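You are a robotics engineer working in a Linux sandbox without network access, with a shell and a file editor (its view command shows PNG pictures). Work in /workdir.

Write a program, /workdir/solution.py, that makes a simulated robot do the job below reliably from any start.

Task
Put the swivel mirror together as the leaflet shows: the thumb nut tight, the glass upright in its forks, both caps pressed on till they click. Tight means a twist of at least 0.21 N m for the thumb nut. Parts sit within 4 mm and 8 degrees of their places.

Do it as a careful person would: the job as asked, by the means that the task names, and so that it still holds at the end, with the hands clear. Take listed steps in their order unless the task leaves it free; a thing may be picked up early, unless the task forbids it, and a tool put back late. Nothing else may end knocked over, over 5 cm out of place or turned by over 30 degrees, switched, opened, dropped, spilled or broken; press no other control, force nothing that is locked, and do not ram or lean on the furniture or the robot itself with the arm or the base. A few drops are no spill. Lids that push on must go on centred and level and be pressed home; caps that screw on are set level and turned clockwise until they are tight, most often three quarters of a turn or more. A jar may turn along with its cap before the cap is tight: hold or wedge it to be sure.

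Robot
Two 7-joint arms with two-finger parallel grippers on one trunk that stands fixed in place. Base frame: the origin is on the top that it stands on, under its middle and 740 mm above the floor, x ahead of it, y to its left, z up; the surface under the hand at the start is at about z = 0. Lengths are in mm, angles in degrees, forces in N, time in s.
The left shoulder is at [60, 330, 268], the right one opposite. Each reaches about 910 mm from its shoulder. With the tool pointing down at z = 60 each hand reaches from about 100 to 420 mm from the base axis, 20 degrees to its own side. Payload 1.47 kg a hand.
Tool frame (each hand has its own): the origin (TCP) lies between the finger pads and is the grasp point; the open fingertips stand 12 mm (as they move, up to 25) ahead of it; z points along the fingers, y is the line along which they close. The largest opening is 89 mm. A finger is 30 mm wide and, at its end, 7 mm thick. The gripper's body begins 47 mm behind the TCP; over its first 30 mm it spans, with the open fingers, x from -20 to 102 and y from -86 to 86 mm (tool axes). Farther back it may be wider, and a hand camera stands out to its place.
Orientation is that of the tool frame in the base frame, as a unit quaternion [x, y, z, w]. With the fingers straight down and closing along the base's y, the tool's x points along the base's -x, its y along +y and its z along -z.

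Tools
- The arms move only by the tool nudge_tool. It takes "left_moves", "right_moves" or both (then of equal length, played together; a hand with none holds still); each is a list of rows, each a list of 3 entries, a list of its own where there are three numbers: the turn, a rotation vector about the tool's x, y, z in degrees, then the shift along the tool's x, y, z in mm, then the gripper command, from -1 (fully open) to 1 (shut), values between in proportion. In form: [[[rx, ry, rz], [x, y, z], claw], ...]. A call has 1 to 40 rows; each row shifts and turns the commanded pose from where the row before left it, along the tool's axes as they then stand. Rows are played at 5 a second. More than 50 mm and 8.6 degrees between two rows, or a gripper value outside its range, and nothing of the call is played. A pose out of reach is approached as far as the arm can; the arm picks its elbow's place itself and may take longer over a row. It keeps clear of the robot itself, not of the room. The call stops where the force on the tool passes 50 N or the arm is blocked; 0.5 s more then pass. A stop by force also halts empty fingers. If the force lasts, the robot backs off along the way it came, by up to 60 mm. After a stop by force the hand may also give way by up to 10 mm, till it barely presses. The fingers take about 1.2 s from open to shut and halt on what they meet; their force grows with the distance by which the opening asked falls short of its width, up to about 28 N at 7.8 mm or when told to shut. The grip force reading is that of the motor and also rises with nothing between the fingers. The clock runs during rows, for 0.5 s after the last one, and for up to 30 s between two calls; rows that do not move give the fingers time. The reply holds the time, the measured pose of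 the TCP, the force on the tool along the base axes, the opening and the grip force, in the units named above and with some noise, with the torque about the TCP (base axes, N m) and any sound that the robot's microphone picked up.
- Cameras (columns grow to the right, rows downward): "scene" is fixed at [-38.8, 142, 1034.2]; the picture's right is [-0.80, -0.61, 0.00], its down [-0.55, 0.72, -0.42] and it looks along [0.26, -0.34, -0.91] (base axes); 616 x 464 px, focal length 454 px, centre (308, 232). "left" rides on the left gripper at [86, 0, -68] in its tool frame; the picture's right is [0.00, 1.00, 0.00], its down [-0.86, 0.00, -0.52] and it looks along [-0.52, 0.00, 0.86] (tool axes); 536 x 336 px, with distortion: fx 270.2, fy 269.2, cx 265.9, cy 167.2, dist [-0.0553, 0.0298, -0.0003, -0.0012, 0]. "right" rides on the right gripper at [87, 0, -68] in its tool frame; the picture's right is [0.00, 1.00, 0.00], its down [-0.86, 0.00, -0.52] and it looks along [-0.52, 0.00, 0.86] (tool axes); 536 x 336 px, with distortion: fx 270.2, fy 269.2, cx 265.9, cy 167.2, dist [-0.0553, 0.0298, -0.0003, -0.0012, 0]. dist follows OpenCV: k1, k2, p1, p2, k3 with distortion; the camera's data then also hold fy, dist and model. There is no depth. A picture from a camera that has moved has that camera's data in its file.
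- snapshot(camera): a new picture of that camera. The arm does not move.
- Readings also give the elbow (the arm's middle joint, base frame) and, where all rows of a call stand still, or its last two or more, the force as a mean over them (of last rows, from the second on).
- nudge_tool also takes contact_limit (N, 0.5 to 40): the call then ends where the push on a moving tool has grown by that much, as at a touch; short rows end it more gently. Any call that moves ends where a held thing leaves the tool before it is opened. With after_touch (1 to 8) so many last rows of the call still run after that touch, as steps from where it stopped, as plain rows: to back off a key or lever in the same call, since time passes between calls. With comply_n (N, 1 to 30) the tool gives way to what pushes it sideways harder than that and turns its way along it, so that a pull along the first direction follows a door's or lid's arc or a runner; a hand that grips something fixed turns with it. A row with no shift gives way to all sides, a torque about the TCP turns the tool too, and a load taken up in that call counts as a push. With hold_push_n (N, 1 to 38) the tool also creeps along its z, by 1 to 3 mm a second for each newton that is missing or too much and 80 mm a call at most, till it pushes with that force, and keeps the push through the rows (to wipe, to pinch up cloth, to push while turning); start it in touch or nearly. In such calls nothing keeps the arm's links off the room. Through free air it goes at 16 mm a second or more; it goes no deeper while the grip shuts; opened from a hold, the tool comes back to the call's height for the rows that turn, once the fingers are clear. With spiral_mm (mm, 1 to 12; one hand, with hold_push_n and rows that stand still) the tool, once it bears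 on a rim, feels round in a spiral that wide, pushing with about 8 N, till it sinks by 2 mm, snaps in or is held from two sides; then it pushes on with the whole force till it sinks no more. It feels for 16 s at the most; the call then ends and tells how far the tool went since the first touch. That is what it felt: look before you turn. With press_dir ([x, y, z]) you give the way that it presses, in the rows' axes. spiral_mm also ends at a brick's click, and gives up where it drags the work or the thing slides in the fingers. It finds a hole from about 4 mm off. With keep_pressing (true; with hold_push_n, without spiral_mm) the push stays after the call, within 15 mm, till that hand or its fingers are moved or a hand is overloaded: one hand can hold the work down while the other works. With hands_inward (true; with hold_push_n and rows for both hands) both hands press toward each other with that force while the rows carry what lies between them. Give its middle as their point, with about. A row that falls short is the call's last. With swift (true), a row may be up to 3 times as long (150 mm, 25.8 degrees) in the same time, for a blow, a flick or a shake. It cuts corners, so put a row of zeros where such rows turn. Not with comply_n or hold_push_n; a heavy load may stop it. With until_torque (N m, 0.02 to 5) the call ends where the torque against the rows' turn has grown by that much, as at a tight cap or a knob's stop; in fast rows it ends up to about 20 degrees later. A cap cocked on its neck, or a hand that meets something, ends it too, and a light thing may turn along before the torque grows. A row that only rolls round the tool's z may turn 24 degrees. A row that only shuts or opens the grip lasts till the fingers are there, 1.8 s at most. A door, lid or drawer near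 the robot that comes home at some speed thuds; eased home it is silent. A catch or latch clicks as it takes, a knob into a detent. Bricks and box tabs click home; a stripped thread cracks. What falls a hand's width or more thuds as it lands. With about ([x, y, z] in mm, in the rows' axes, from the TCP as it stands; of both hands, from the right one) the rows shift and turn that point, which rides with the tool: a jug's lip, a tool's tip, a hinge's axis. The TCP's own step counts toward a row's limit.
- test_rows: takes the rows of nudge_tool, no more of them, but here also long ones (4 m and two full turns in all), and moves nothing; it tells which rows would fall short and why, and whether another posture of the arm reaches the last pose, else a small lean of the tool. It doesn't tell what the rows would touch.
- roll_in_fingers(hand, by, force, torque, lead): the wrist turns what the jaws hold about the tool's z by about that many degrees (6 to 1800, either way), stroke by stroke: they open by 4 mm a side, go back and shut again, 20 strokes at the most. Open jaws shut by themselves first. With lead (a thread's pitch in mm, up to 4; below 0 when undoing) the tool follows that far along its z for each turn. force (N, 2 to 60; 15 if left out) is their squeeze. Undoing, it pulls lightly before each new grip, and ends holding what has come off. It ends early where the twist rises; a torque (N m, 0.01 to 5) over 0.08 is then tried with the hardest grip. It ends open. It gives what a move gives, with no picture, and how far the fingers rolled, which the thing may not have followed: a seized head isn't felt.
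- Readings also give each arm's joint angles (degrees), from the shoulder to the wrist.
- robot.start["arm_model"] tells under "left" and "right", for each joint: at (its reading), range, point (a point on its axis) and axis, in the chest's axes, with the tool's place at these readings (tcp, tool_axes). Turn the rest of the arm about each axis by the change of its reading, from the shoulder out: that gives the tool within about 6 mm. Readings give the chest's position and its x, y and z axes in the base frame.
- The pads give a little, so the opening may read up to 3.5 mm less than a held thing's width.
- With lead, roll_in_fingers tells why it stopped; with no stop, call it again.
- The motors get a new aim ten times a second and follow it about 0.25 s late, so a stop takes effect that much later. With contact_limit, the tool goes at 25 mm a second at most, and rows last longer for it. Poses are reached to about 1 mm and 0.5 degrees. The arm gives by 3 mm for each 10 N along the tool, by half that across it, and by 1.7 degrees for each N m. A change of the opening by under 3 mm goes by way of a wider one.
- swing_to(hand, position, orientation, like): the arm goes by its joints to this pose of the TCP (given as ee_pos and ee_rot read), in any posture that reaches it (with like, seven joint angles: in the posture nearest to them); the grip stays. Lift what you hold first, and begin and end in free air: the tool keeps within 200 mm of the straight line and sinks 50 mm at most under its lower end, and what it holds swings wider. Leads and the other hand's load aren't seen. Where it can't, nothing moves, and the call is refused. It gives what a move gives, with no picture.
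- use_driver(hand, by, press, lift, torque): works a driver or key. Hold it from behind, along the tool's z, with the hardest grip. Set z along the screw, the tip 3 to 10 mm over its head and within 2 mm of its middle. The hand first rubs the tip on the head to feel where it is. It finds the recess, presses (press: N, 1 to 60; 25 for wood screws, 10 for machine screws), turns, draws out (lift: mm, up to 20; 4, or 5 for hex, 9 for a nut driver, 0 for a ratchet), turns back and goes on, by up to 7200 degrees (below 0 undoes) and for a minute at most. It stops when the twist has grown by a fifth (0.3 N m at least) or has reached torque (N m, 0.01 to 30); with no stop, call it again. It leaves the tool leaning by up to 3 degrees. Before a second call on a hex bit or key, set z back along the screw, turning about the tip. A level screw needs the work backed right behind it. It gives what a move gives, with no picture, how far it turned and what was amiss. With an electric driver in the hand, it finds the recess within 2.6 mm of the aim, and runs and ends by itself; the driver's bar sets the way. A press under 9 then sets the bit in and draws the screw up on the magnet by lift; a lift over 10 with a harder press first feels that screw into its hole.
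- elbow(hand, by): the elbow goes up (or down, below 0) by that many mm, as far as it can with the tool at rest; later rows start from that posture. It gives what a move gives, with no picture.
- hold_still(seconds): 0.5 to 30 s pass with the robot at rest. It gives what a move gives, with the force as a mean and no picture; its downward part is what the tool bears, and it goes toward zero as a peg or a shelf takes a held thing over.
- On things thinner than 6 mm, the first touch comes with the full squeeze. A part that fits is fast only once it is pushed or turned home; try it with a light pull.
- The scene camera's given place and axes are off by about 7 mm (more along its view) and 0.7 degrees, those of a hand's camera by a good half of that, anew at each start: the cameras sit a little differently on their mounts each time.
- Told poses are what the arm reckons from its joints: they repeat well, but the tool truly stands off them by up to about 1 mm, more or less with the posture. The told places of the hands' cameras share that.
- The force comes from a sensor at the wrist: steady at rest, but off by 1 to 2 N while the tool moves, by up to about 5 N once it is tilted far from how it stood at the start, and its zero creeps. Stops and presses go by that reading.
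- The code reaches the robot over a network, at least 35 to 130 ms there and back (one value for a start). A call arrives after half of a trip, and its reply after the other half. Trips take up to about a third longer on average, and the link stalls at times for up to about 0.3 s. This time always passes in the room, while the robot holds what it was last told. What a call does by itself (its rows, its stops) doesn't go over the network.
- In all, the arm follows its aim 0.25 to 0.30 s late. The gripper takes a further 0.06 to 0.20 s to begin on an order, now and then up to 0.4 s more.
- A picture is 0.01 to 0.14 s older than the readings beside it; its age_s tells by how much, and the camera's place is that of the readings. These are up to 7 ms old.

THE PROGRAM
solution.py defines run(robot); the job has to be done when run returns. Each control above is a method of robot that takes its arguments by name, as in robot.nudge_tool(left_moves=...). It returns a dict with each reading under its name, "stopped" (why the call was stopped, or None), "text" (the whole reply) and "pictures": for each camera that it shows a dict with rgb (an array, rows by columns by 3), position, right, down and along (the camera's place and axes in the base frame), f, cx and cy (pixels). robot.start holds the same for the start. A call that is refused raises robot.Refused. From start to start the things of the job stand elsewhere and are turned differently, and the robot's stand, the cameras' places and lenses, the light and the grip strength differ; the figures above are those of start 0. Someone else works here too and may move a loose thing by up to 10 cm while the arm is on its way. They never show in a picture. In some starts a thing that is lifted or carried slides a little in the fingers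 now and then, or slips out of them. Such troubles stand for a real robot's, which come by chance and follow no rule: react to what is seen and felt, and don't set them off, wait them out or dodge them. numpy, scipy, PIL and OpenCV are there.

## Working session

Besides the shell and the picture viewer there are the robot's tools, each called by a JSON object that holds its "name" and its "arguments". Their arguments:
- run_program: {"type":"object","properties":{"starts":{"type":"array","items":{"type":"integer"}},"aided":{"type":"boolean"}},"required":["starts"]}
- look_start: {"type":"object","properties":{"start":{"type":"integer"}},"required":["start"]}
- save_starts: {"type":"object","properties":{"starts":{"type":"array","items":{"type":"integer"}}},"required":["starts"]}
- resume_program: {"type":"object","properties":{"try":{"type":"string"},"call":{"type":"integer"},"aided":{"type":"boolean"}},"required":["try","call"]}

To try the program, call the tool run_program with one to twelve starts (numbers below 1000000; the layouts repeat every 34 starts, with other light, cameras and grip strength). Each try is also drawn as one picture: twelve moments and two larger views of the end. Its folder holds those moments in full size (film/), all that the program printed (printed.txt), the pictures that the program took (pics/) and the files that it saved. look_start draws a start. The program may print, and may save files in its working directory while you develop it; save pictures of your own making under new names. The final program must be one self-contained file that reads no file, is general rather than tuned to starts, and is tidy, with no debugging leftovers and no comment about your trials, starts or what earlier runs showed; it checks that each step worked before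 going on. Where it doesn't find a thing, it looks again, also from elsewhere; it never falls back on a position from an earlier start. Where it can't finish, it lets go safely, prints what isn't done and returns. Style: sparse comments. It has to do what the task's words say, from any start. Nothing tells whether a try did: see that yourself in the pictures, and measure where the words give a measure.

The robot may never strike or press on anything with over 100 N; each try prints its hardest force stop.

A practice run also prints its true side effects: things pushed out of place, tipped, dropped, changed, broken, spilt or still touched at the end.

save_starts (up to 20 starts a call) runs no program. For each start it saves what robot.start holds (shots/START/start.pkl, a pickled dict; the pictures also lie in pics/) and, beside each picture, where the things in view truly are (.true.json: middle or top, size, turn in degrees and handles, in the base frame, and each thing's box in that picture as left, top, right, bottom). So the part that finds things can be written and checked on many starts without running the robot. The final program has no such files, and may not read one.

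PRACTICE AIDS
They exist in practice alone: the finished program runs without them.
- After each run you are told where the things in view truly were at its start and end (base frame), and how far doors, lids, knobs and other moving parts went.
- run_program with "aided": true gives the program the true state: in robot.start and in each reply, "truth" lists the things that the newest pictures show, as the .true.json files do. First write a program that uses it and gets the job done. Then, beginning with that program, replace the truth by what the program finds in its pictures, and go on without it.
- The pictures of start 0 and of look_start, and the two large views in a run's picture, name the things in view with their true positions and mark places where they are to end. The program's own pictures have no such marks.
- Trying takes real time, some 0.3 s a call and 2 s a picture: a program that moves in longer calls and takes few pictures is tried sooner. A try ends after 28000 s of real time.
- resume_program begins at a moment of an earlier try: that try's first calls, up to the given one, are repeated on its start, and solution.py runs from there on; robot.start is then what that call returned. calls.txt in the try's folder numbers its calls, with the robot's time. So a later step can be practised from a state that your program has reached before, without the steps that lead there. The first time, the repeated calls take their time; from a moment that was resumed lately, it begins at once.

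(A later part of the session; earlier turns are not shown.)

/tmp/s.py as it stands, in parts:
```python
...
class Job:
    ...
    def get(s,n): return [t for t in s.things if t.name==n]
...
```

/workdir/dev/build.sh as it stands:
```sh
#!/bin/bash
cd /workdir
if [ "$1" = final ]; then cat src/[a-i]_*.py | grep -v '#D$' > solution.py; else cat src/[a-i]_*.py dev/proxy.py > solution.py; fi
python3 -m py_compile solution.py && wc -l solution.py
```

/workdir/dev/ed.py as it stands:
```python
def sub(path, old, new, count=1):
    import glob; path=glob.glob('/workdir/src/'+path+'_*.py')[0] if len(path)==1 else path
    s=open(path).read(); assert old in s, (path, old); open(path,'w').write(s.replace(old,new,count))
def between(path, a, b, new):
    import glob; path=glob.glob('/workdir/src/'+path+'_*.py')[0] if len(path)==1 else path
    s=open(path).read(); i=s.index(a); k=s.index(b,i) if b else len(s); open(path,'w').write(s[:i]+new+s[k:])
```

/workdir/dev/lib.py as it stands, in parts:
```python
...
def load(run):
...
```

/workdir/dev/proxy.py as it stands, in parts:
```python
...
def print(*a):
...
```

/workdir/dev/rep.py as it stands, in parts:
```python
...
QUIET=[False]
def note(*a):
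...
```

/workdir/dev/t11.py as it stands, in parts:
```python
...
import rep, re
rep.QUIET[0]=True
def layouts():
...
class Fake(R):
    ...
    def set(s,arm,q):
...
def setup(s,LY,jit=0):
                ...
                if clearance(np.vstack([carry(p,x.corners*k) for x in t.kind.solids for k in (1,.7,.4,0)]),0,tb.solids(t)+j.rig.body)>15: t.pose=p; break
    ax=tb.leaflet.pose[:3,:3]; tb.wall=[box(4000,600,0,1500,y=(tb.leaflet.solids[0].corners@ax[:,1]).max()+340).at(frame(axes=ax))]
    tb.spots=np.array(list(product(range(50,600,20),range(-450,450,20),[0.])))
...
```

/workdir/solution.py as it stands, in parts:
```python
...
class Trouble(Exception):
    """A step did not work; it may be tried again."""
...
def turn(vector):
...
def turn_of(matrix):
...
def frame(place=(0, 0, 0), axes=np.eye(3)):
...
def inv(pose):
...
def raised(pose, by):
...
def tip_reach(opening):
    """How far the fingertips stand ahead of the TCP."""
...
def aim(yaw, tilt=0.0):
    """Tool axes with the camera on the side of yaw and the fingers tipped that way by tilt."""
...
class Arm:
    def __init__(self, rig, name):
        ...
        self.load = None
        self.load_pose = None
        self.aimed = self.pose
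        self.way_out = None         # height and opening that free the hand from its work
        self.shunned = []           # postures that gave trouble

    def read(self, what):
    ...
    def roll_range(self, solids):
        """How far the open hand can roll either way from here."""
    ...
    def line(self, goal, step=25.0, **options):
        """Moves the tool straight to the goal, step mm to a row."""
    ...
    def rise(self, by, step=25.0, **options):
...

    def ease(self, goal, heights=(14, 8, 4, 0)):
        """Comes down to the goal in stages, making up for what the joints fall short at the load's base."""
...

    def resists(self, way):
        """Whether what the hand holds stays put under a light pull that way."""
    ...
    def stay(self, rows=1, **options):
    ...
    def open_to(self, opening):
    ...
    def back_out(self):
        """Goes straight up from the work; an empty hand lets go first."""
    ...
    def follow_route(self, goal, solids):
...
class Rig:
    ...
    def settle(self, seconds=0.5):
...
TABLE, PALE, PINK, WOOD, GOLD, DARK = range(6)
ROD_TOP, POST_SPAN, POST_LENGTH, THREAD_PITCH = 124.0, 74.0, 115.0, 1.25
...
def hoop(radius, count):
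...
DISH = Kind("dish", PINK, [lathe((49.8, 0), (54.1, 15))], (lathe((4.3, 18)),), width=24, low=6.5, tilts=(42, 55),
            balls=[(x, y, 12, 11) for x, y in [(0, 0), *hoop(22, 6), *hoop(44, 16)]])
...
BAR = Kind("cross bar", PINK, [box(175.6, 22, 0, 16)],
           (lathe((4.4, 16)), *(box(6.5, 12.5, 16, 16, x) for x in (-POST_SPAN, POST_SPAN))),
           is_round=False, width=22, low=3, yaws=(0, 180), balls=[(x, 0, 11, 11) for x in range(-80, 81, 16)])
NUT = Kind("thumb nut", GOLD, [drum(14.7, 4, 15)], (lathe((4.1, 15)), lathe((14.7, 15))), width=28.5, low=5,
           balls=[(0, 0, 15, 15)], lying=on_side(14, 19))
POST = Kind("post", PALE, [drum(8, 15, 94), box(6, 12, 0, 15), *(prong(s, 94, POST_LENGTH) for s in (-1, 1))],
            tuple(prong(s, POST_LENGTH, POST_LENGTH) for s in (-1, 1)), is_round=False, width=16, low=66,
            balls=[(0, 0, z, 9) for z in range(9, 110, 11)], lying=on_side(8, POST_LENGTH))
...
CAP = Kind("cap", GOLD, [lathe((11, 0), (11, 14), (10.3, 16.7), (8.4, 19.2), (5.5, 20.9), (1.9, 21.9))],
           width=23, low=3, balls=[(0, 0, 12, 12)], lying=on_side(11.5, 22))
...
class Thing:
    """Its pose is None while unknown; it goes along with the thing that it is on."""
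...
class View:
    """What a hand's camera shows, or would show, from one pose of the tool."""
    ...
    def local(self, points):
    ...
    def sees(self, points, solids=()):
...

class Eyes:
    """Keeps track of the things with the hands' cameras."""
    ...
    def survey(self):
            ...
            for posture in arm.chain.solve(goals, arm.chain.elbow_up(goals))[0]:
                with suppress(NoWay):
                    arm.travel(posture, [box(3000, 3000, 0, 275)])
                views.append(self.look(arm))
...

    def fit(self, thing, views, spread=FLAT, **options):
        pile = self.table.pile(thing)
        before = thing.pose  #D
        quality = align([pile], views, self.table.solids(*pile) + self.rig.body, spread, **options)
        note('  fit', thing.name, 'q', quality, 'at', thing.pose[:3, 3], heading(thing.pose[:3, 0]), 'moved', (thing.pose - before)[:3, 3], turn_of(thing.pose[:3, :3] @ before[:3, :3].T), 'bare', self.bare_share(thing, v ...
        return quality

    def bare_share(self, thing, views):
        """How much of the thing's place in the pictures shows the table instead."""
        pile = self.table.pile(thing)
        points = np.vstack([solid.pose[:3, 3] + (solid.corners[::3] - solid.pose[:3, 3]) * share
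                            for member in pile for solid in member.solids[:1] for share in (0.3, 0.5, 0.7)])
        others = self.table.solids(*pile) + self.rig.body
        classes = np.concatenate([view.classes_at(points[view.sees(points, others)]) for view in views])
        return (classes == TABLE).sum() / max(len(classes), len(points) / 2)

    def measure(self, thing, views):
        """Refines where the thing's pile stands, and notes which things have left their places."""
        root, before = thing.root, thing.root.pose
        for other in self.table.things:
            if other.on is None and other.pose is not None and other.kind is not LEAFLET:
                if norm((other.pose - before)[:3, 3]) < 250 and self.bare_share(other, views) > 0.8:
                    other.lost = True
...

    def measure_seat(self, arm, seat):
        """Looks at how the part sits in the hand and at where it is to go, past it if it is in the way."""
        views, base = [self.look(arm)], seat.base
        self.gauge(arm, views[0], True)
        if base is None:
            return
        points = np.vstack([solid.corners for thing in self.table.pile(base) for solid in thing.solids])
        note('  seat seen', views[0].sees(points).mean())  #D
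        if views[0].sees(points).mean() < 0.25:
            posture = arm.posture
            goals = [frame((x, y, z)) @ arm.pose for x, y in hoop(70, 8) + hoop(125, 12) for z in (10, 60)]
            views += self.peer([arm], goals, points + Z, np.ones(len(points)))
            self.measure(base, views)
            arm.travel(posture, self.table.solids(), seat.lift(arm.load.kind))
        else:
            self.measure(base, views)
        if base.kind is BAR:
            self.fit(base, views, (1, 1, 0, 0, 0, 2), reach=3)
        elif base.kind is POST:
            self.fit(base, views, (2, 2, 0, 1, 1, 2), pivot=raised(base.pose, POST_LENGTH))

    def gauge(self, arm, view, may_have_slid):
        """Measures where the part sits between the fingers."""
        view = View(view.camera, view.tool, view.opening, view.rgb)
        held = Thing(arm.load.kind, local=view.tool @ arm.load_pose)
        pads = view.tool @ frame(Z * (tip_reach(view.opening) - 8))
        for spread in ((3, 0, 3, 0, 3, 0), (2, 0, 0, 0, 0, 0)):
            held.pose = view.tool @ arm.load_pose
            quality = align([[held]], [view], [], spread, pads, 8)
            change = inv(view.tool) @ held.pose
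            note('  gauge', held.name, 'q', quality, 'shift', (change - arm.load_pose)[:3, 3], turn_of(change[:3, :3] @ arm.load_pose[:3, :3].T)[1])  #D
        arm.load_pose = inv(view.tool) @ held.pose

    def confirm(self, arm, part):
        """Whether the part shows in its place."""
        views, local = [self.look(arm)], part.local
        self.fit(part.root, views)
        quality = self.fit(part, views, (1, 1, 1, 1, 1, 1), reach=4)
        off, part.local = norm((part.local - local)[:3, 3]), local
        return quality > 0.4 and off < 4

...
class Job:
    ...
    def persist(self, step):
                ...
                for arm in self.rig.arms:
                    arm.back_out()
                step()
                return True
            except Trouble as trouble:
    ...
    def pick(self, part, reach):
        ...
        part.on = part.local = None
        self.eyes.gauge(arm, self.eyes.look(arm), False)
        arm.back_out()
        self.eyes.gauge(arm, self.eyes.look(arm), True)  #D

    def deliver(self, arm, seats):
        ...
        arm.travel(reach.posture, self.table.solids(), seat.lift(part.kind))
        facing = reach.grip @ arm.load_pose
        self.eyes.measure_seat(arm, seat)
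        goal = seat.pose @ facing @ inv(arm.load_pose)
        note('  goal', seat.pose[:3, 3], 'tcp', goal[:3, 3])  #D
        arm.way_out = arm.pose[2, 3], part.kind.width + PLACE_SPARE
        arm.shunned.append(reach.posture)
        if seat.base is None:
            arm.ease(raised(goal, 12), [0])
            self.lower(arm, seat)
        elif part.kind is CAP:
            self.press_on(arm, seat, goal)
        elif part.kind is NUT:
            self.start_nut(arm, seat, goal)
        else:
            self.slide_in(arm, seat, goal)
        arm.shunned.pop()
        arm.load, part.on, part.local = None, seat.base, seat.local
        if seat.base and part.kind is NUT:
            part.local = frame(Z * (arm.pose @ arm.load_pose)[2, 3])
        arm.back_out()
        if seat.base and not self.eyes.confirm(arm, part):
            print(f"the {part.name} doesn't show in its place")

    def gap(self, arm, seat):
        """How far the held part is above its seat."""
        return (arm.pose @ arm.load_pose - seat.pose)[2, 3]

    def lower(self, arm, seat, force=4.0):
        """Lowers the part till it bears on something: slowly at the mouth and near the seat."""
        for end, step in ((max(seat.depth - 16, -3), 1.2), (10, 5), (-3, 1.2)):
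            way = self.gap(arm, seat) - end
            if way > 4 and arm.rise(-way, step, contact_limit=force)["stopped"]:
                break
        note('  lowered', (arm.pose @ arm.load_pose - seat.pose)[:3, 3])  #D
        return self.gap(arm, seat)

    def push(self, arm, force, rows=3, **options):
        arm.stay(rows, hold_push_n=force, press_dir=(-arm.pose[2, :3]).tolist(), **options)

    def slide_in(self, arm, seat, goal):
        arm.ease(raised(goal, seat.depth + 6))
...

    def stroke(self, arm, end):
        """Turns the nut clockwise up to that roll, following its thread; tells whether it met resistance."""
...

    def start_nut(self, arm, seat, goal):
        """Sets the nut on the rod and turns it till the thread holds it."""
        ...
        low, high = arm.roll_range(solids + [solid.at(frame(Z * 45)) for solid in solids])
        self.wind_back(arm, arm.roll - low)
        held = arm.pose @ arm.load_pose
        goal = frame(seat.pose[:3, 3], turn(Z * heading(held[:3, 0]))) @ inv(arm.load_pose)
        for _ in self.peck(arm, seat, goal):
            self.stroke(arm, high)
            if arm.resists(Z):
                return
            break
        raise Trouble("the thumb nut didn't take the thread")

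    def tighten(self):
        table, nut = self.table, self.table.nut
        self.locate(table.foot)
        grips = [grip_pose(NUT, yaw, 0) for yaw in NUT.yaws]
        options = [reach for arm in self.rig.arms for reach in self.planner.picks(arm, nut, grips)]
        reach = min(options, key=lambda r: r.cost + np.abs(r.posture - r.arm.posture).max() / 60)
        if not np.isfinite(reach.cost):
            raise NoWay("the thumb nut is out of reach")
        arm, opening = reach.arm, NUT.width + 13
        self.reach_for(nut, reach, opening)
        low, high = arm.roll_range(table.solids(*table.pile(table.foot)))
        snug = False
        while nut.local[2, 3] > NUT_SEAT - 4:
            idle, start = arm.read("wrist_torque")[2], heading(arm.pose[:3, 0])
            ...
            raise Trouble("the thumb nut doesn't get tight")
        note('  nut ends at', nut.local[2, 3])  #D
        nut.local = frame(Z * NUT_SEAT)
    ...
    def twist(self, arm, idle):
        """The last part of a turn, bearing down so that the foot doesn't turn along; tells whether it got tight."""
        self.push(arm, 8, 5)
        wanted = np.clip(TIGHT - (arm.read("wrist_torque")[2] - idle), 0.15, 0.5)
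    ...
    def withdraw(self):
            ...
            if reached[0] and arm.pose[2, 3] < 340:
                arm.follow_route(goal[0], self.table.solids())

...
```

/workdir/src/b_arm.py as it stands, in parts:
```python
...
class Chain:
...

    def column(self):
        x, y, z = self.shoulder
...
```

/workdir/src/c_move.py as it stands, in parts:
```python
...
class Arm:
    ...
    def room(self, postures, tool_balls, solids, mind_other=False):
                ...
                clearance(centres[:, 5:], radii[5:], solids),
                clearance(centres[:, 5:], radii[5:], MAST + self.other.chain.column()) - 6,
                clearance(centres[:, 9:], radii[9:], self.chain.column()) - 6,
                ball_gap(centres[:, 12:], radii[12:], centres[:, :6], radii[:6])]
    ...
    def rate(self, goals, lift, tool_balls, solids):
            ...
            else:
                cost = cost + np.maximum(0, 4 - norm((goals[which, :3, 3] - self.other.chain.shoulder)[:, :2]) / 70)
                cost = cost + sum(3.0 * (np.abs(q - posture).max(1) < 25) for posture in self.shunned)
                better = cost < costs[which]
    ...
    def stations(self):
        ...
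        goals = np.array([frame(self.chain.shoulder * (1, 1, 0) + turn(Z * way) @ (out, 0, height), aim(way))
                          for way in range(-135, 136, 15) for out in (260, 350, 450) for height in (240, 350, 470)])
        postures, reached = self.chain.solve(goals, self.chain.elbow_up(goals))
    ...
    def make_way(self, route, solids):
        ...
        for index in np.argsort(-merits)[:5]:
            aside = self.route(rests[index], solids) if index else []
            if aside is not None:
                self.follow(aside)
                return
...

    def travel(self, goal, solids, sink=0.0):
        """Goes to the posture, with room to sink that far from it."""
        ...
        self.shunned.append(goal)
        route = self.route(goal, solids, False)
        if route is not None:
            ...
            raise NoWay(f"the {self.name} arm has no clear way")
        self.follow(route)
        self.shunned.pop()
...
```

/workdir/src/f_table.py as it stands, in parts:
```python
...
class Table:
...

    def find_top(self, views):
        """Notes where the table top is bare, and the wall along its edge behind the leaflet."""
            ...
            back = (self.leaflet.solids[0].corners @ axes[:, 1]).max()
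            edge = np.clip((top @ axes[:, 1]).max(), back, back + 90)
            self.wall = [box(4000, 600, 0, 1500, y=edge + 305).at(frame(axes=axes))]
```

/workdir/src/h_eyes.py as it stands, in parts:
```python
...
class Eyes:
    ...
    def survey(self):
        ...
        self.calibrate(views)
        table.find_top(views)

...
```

```bash
cd /workdir/dev && python3 - <<'EOF'
from ed import *
sub('c','''for way in range(-135, 136, 15) for out in (260, 350, 450) for height in (240, 350, 470)])''','''for way in self.chain.sense * np.arange(-120, 76, 15)
                          for out in (260, 350, 450) for height in (240, 350, 470)])''')
sub('c','''            aside = self.route(rests[index], solids) if index else []
''','''            aside = self.route(rests[index], solids) if index else []
            note('  make way', self.name, index, rests[index].round(), gaps[index], aside is not None, gaps.max()) if index or gaps[0] < 50 else 0  #D
''')
sub('/workdir/dev/t11.py',"rep.QUIET[0]=True","rep.QUIET[0]=len(sys.argv)<3")
EOF
cd ..; export OMP_NUM_THREADS=1; (python3 dev/t11.py "[17]" v >/tmp/a.txt & python3 dev/t11.py "[30]" v; python3 dev/t11.py "[1]" v; wait); cat /tmp/a.txt; grep -A16 "== 17 " dev/starts.txt | grep -e leaf -e foot;  grep -A16 "== 30 " dev/starts.txt | grep -e leaf -e foot
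```

```text
bar yaws [46.04 46.15 45.62 46.8  51.35 49.71 47.61 46.76 46.17]
  make way left 0 [ 20. -34.  -0. 124.  -0.  90. 135.] 45.06 True 45.06
  make way left 0 [ 20. -34.  -0. 124.  -0.  90. 135.] 21.49 True 21.49
  make way left 0 [ 20. -34.  -0. 124.  -0.  90. 135.] 6.73 True 6.73
cap pick right from [ 60.  23.   0. 130.   0.  -3.  -0.] [349. 169.  70.] to [ 60.  30.   0. 101.  -0.  50.  -0.] [350. 170.  87.] other [ 20. -34.  -0. 124.  -0.  90. 135.] room [25.48 24.57] [25.48 -5.27] 
 [[ 59.7   23.34   0.21 129.87   0.17  -3.2   -0.32]
 [ 59.89  29.79   0.   100.6   -0.    49.62  -0.12]]
  make way right 51 [  0. -25.   0. 121.  -0.  84.  -0.] 102.73 True 152.54
  make way right 72 [ 45.   1.   0.  75.  -0. 104.  -0.] 22.59 True 22.59
sleeve pick left from [ 56.  10.  -9. 133.  -1.  -5.   3.] [466. -98. 188.] to [ 81.  21.   0. 109.  -0.  50.   5.] [ 145. -207.  114.] other [ 45.   1.   0.  75.  -0. 104.  -0.] room [43.06 28.56] [18.88 28.56] 
 [[ 55.52   9.77  -9.08 133.39  -0.98  -5.02   3.16]
 [ 81.02  14.7    0.   100.76  -0.    64.54   5.03]
 [ 81.02  21.36   0.   108.67  -0.    49.97   5.03]]
  make way right 51 [  0. -25.   0. 121.   0.  84.  -0.] 46.23 True 58.34
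bar yaws [27.96 32.17 33.57 29.69 25.58 25.61 26.22 25.67 25.62]
  make way left 45 [-15. -25.  -0. 121.  -0.  84.   0.] 111.88 True 143.31
17 cros:r15/6 n 37 q1 74 t26
    leaflet [603, -282, 133] [420, 193, 265] -90 0 
    mirror foot [222, -231, 62] [124, 124, 124] 162 0 
    leaflet [653, 293, 133] [420, 193, 265] 16 0 
    mirror foot [511, -26, 62] [124, 124, 124] -32 0 
```

```bash
cd /workdir && cat > dev/t12.py <<'EOF'
from t11 import *
f,j=setup(1,layouts()); l,r=j.rig.arms
j.rig.state=f.set(l,np.array([55.52,9.77,-9.08,133.39,-0.98,-5.02,3.16])); j.rig.state=f.set(r,np.array([0,-25,0,121,0,84,0.])); f.s['left_opening']=42
route=np.array([[55.52,9.77,-9.08,133.39,-0.98,-5.02,3.16],[81.02,14.7,0.,100.76,-0.,64.54,5.03],[81.02,21.36,0.,108.67,-0.,49.97,5.03]])
c,ra=l.balls(sweep(route,6),l.tool_balls()); S=r.stations[8::9]; o,orr=r.balls(S,r.tool_balls())
for s,oo,rm in zip(S,o,r.room(S,r.tool_balls(),j.table.solids())):
    d=norm(oo[1:,None,None]-c[None])-orr[1:,None,None]-ra; print(s.round(),rm.round(),d.min().round(),np.unravel_index(d.argmin(),d.shape))
EOF
python3 dev/t12.py | sed 's/np.int64//g'
```

```text
[-120.    1.    0.   75.   -0.  104.   -0.] 224.0 5.0 ((0), (14), (57))
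[-105.    1.    0.   75.   -0.  104.   -0.] 224.0 -13.0 ((0), (14), (57))
[-90.   1.   0.  75.  -0. 104.  -0.] 224.0 -28.0 ((0), (14), (57))
[-75.   1.   0.  75.  -0. 104.  -0.] 224.0 -34.0 ((0), (14), (57))
[-60.   1.   0.  75.  -0. 104.  -0.] 224.0 -28.0 ((0), (14), (57))
[-45.   1.   0.  75.  -0. 104.  -0.] 224.0 -22.0 ((0), (15), (55))
[-30.   1.   0.  75.  -0. 104.  -0.] 224.0 -28.0 ((0), (14), (53))
[-15.   1.   0.  75.  -0. 104.  -0.] 224.0 -30.0 ((0), (14), (53))
[  0.   1.   0.  75.  -0. 104.  -0.] 224.0 -21.0 ((0), (14), (53))
[ 15.   1.   0.  75.  -0. 104.  -0.] 224.0 -6.0 ((0), (14), (53))
[ 30.   1.   0.  75.  -0. 104.  -0.] 224.0 13.0 ((0), (14), (53))
[ 45.   1.   0.  75.  -0. 104.  -0.] 224.0 23.0 ((6), (12), (16))
[ 60.   1.   0.  75.  -0. 104.  -0.] 224.0 -36.0 ((17), (3), (12))
[ 75.   1.   0.  75.  -0. 104.  -0.] 181.0 -70.0 ((35), (15), (9))
```

```bash
cd /workdir/dev && python3 - <<'EOF'
from ed import *
sub('c','''                cost = cost + np.maximum(0, 4 - norm((goals[which, :3, 3] - self.other.chain.shoulder)[:, :2]) / 70)
''','')
sub('c','''clearance(centres[:, 5:], radii[5:], MAST + self.other.chain.column()) - 6,''','''clearance(centres[:, 5:], radii[5:], MAST + self.other.chain.column()) - 6,
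                clearance(centres[:, 5:], radii[5:], [] if mind_other else [self.other.chain.shoulder_sweep()]),''')
sub('b','''    def column(self):''','''    def shoulder_sweep(self):
        x, y, z = self.shoulder
        return drum(140, z - 60, z + 180, x, y)

    def column(self):''')
between('c','        route = self.route(goal, solids, False)','        self.follow(route)','''        route = self.claim_route(goal, below, solids)
        if route is None:
            # The arms may be in each other's way.
            self.make_way(self.other.stations[self.other.stations[:, 0] < 35][-9:], solids)
            route = self.claim_route(goal, below, solids)
        if route is None:
            raise NoWay(f"the {self.name} arm has no clear way")
''')
sub('c','''    def travel(''','''    def claim_route(self, goal, onward, solids):
        route = self.route(goal, solids, False)
        self.other.make_way(np.vstack([goal if route is None else route, onward]), solids)
        return self.route(goal, solids)

    def travel(''')
sub('f','''            edge = np.clip((top @ axes[:, 1]).max(), back, back + 90)
''','''            edge = max(np.clip((top @ axes[:, 1]).max(), back, back + 90), (shoulders @ axes[:, 1]).max() + 130)
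''')
sub('f','def find_top(self, views):','def find_top(self, views, shoulders):')
sub('h','table.find_top(views)','table.find_top(views, np.array([arm.chain.shoulder for arm in self.rig.arms]))\n        note("wall", *[(heading(w.pose[:3, 1]), w.pose[:3, 3] @ w.pose[:3, 1] - 300) for w in table.wall], len(table.spots))  #D')
sub('/workdir/dev/t11.py',"y=(tb.leaflet.solids[0].corners@ax[:,1]).max()+340)","y=max((tb.leaflet.solids[0].corners@ax[:,1]).max()+40,max(a.chain.shoulder@ax[:,1] for a in j.rig.arms)+130)+300)")
EOF
cd ..; export OMP_NUM_THREADS=1; (timeout 570 python3 dev/t11.py "[1,30,17,20,0,2,14,15,16]" > /tmp/a.txt 2>&1 &  timeout 570 python3 dev/t11.py "range(3,14)"; wait); cat /tmp/a.txt
```

```text
3 cros:l15/7 post:r30/6 post:r-15/5 n 41 q1 70 t32
4 post:r30/7 post:r30/6 cap:r-32/18 relay[410. -10.] n 36 q1 94 t48
5 cros:l-15/7 n 42 q1 75 t21
6 n 32 q1 76 t12
7 glas:r30/5 n 43 q1 141 t24
8 cros:l-15/7 n 36 q1 80 t17
9 slee:l15/5 thum:l-15/14 relay[290. 430.] n 34 q1 54 t15
10 glas:l15/5 cap:l-15/6 n 47 q1 79 t24
11 cros:l-15/7 thum:r0/13 n 43 q1 74 t40
12 thum:r30/15 relay[ 230. -110.] n 36 q1 102 t18
13 glas:l30/5 cap:l15/7 n 38 q1 51 t17
1 slee:r30/7 thum:r-15/16 relay[290. -30.] post:l15/4 cap:r55/18 relay[450.  70.] n 48 q1 87 t24
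30 glas:l15/3 cap:r30/17 relay[ 530. -210.] n 44 q1 59 t23
17 slee:r15/5 cros:r15/6 n 39 q1 73 t25
20 thum:l-32/18 relay[ 310. -150.] n 50 q1 120 t30
0 thum:l30/15 relay[190.  70.] post:r30/6 post:r-15/5 cap:r-15/8 n 42 q1 86 t30
2 cap:r-15/7 n 41 q1 72 t22
14 slee:l15/6 cap:r42/19 relay[290. 230.] n 42 q1 98 t40
15 slee:l15/6 post:r15/4 post:r-15/5 n 32 q1 78 t26
16 post:r15/4 post:r-15/5 n 34 q1 78 t20
```

```bash
cd /workdir/dev && python3 - <<'EOF'
from ed import *
sub('c','self.other.stations[self.other.stations[:, 0] < 35][-9:]','self.other.stations[np.abs(self.other.stations[:, 0] - 30) < 5]')
sub('c','''        self.load_pose = None
''','''        self.load_pose = None
        self.load_bias = None       # how the camera misjudges the load's pose
''')
between('h','    def fit(self','    def measure(self','''    def fit(self, thing, views, spread=FLAT, **options):
        table = self.table
        # In its forks the glass swivels, so it tells little about the rest.
        pile = [member for member in table.pile(thing)
                if member is thing or member is not table.glass or member.on is not table.bar]
        if thing.on is None:
            thing.pose = raised(thing.pose, -thing.pose[2, 3])
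        before = thing.pose  #D
        quality = align([pile], views, table.solids(*pile) + self.rig.body, spread, **options)
        note('  fit', thing.name, 'q', quality, 'at', thing.pose[:3, 3], heading(thing.pose[:3, 0]), 'moved', (thing.pose - before)[:3, 3], turn_of(thing.pose[:3, :3] @ before[:3, :3].T), 'bare', self.bare_share(thing.root, views))  #D
        return quality

    def bare_share(self, thing, views):
        """How much of the thing's place in the pictures shows the table instead."""
        body = thing.solids[0]
        middle = body.pose[:3, 3]
        points = np.vstack([middle + (body.corners - middle) * share for share in (0.3, 0.5, 0.7)])
        others = self.table.solids(*self.table.pile(thing)) + self.rig.body
        classes = np.concatenate([view.classes_at(points[view.sees(points, others)]) for view in views])
        return (classes == TABLE).sum() / max(len(classes), len(points) / 2)

''')
between('h','    def measure_seat(','    def confirm(','''    def measure_seat(self, arm, seat):
        """Looks at how the part sits in the hand and at its seat, past the part if need be; gives the seat's pose."""
        views, base = [self.look(arm)], seat.base
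        self.follow_slide(arm, views[0])
        if base is None:
            return seat.pose
        points = np.vstack([solid.corners for thing in self.table.pile(base) for solid in thing.solids])
        note('  seat seen', views[0].sees(points).mean())  #D
        if views[0].sees(points).mean() < 0.15:
            posture = arm.posture
            goals = [frame((x, y, z)) @ arm.pose for x, y in hoop(70, 8) + hoop(125, 12) for z in (10, 60)]
            views += self.peer([arm], goals, points + Z, np.ones(len(points)))
            self.measure(base, views)
            arm.travel(posture, self.table.solids(), seat.lift(arm.load.kind))
        else:
            self.measure(base, views)
        with supposing([base]):
            if base.kind is BAR:
                self.fit(base, views, (1, 1, 0, 0, 0, 2), reach=3)
            elif base.kind is POST:
                self.fit(base, views, (2, 2, 0, 1, 1, 2), pivot=raised(base.pose, POST_LENGTH))
            return seat.pose

    def gauge(self, arm, view, pose, spread, reach):
        """Where the picture shows the held part, in the tool frame."""
        view = View(view.camera, view.tool, view.opening, view.rgb)
        held = Thing(arm.load.kind, local=view.tool @ pose)
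        quality = align([[held]], [view], [], spread, view.tool @ frame(Z * (tip_reach(view.opening) - 8)), reach)
        change = inv(view.tool) @ held.pose  #D
        note('  gauge', held.name, spread, 'q', quality, 'shift', (change - pose)[[0, 2], 3], turn_of(change[:3, :3] @ pose[:3, :3].T)[1])  #D
        return inv(view.tool) @ held.pose

    def note_grip(self, arm):
        """Measures the gripped part while it still stands, so that its height is known."""
        view = self.look(arm)
        arm.load_pose = self.gauge(arm, view, arm.load_pose, (1, 0, 0, 0, 0, 0), 5)
        arm.load_bias = inv(arm.load_pose) @ self.gauge(arm, view, arm.load_pose, SLIDE, 4)

    def follow_slide(self, arm, view):
        pose = self.gauge(arm, view, arm.load_pose @ arm.load_bias, SLIDE, 12) @ inv(arm.load_bias)
        if norm((pose - arm.load_pose)[:3, 3]) > 1:
            arm.load_pose = pose
        arm.load_pose = self.gauge(arm, view, arm.load_pose, (1, 0, 0, 0, 0, 0), 4)

''')
sub('h','class Eyes:','SLIDE = (1.5, 0, 4, 0, 1.5, 0)      # how a part may slide between the pads\n\n\nclass Eyes:')
sub('i','''        self.eyes.gauge(arm, self.eyes.look(arm), False)
        arm.back_out()
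        self.eyes.gauge(arm, self.eyes.look(arm), True)  #D
''','''        self.eyes.note_grip(arm)
        arm.back_out()
''')
between('i','        facing = reach.grip','    def stroke(','''        facing = reach.grip @ arm.load_pose
        place = self.eyes.measure_seat(arm, seat) @ facing
        note('  goal', place[:3, 3])  #D
        arm.way_out = arm.pose[2, 3], part.kind.width + PLACE_SPARE
        arm.shunned.append(reach.posture)
        if seat.base is None:
            arm.ease(raised(place, 14), [0])
            self.lower(arm, place, 0)
        else:
            {CAP: self.press_on, NUT: self.start_nut}.get(part.kind, self.slide_in)(arm, place, seat.depth)
        arm.shunned.pop()
        arm.load, part.on, part.local = None, seat.base, seat.local
        if seat.base and part.kind is NUT:
            part.local = raised(seat.local, -THREAD_PITCH)
        arm.back_out()
        if seat.base and not self.eyes.confirm(arm, part):
            print(f"the {part.name} doesn't show in its place")

    def lower(self, arm, place, depth, force=4.0):
        """Lowers the part till it bears on something, slowly at the mouth and at the end; tells how far it has to go."""
        for end, step in ((max(depth - 16, -3), 1.2), (10, 5), (-4, 1.2)):
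            way = arm.above(place) - end
            if way > 4 and arm.rise(-way, step, contact_limit=force)["stopped"]:
                break
        note('  lowered', (arm.pose @ arm.load_pose - place)[:3, 3])  #D
        return arm.above(place)

    def slide_in(self, arm, place, depth):
        arm.ease(raised(place, depth + 6))
        for _ in range(4):
            if self.lower(arm, place, depth) < 7:
                break
            arm.push(4, 3, spiral_mm=2.5)
            if not 7 < arm.above(place) < depth - 1.5:
                break
        note('  seated', (arm.pose @ arm.load_pose - place)[:3, 3])  #D
        if arm.above(place) > 7:
            raise Trouble(f"the {arm.load.name} doesn't go in")
        if arm.load.kind is DISH and not arm.resists(arm.pose[:3, 1]):
            raise Trouble("the dish went down beside the rod")

    def peck(self, arm, place, depth):
        """Tries spots round the place; yields whenever the part has sunk past the mouth."""
        for x, y in [(0, 0), *hoop(0.9, 6), *hoop(1.7, 10)]:
            arm.ease(raised(place, depth + 3) @ frame((x, y, 0)), (12, 7, 3, 0))
            if self.lower(arm, place, depth, 3) < depth - 2.2:
                yield
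            arm.rise(depth + 6 - arm.above(place), 4)

    def press_on(self, arm, place, depth):
        clicks = self.rig.clicks
        for _ in self.peck(arm, place, depth):
            for force in (5, 8, 11, 15):
                if self.rig.clicks == clicks:
                    arm.push(force, 5)
            if self.rig.clicks > clicks:
                return
        raise Trouble("the cap didn't click")

''')
between('i','    def start_nut(','    def tighten(','''    def start_nut(self, arm, place, depth):
        """Sets the nut on the rod and turns it till the thread holds it."""
        solids = self.table.solids(*self.table.pile(self.table.foot))
        low, high = arm.roll_range(solids + [solid.at(frame(Z * 45)) for solid in solids])
        self.wind_back(arm, arm.roll - low)
        place = frame(place[:3, 3], turn(Z * heading((arm.pose @ arm.load_pose)[:3, 0])))
        for _ in self.peck(arm, place, depth):
            self.stroke(arm, high)
            if arm.resists(Z):
                return
            break
        raise Trouble("the thumb nut didn't take the thread")

''')
between('i','''        snug = False
''','''        note('  nut ends''','''        self.wind_back(arm, arm.roll - low)
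        snug = False
        while nut.local[2, 3] > NUT_SEAT - 4:
            idle, start = arm.read("wrist_torque")[2], heading(arm.pose[:3, 0])
            self.grip(arm, nut)
            if snug and self.twist(arm, idle):
                break
            snug = self.stroke(arm, high)
            turned = (start - heading(arm.pose[:3, 0]) + 10) % 360 - 10
            nut.local = raised(nut.local, -THREAD_PITCH * turned / 360)
            note('  stroke', turned, snug, nut.local[2, 3])  #D
            centre = arm.pose[:2, 3]
            arm.open_to(opening)
            # The nut has eight flats.
            flats = (arm.roll - low + 5) // 45
            self.wind_back(arm, 45 * (min(flats, 1) if snug else flats))
            arm.line(frame((*centre, (nut.pose @ reach.grip)[2, 3]), aim(heading(arm.aimed[:3, 0]))))
        else:
            raise Trouble("the thumb nut doesn't get tight")
''')
sub('i','self.push(arm, 8, 5)','arm.push(8, 5)')
between('c','    def ease(','    def resists(','''    def above(self, place):
        """How far the load is above the place."""
        return (self.pose @ self.load_pose - place)[2, 3]

    def ease(self, place, heights=(14, 8, 4, 0)):
        """Brings the load down to the place in stages, making up for what the joints fall short."""
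        offset = np.zeros(3)
        for height in heights:
            stage = raised(place, height)
            if self.line(frame(offset) @ stage @ inv(self.load_pose), 8, contact_limit=6)["stopped"]:
                raise Trouble(f"the {self.load.name} touched something above its place")
            offset += (stage - self.pose @ self.load_pose)[:3, 3]

    def push(self, force, rows, **options):
        self.stay(rows, hold_push_n=force, press_dir=(-self.pose[2, :3]).tolist(), **options)

''')
sub('i','''                arm.follow_route(goal[0], self.table.solids())''','''                with suppress(NoWay):
                    arm.travel(goal[0], self.table.solids())''')
sub('i','''            arm.back_out()
        raise Trouble("the glass doesn't''','''            arm.back_out()
            self.rig.settle(5)
        raise Trouble("the glass doesn't''')
EOF
cd .. && dev/build.sh && cat > dev/names.py <<'EOF'
# crude check for undefined or unused global names
import ast,builtins,sys,re
src=open(sys.argv[1]).read(); t=ast.parse(src)
d=set(dir(builtins))
for n in ast.walk(t):
    if isinstance(n,(ast.FunctionDef,ast.ClassDef)): d.add(n.name)
    elif isinstance(n,ast.Name) and not isinstance(n.ctx,ast.Load): d.add(n.id)
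    elif isinstance(n,ast.arg): d.add(n.arg)
    elif isinstance(n,ast.alias): d.add(n.asname or n.name)
    elif isinstance(n,ast.ExceptHandler): d.add(n.name)
print('undefined',{n.id for n in ast.walk(t) if isinstance(n,ast.Name) and n.id not in d})
at={n.attr for n in ast.walk(t) if isinstance(n,ast.Attribute) and not isinstance(n.ctx,ast.Load)}
print('attrs',{n.attr for n in ast.walk(t) if isinstance(n,ast.Attribute) and n.attr not in d|at and not(isinstance(n.value,ast.Name) and n.value.id in('np','cv2','math','Rotation'))})
print('once',[x for x in (d|at)-set(dir(builtins)) if x and len(re.findall(r'\b'+re.escape(x)+r'\b',src))==1])
print('long',[i+1 for i,l in enumerate(src.split('\n')) if len(l)>120 and not l.endswith('#D')][:30])
EOF
python3 dev/names.py solution.py
```

```text
1746 solution.py
undefined set()
attrs {'as_quat', 'time', 'eigh', 'search', 'transpose', 'close', 'as_rotvec', 'insert', 'setter', 'get', 'tolist', 'dump', 'as_matrix', 'mean', 'split', 'snapshot', 'pop', 'items', 'replace', 'T', 'astype', 'reshape', 'fromkeys', 'write', 'format_exc', 'add', 'startswith', 'append', 'argmax', 'extract_stack', 'reduce', 'flush', 'join'}
once ['_sys', '__getattr__']
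long [390, 789, 840, 1560, 1711, 1719, 1725, 1729, 1730, 1731, 1732, 1735, 1743, 1746]
```

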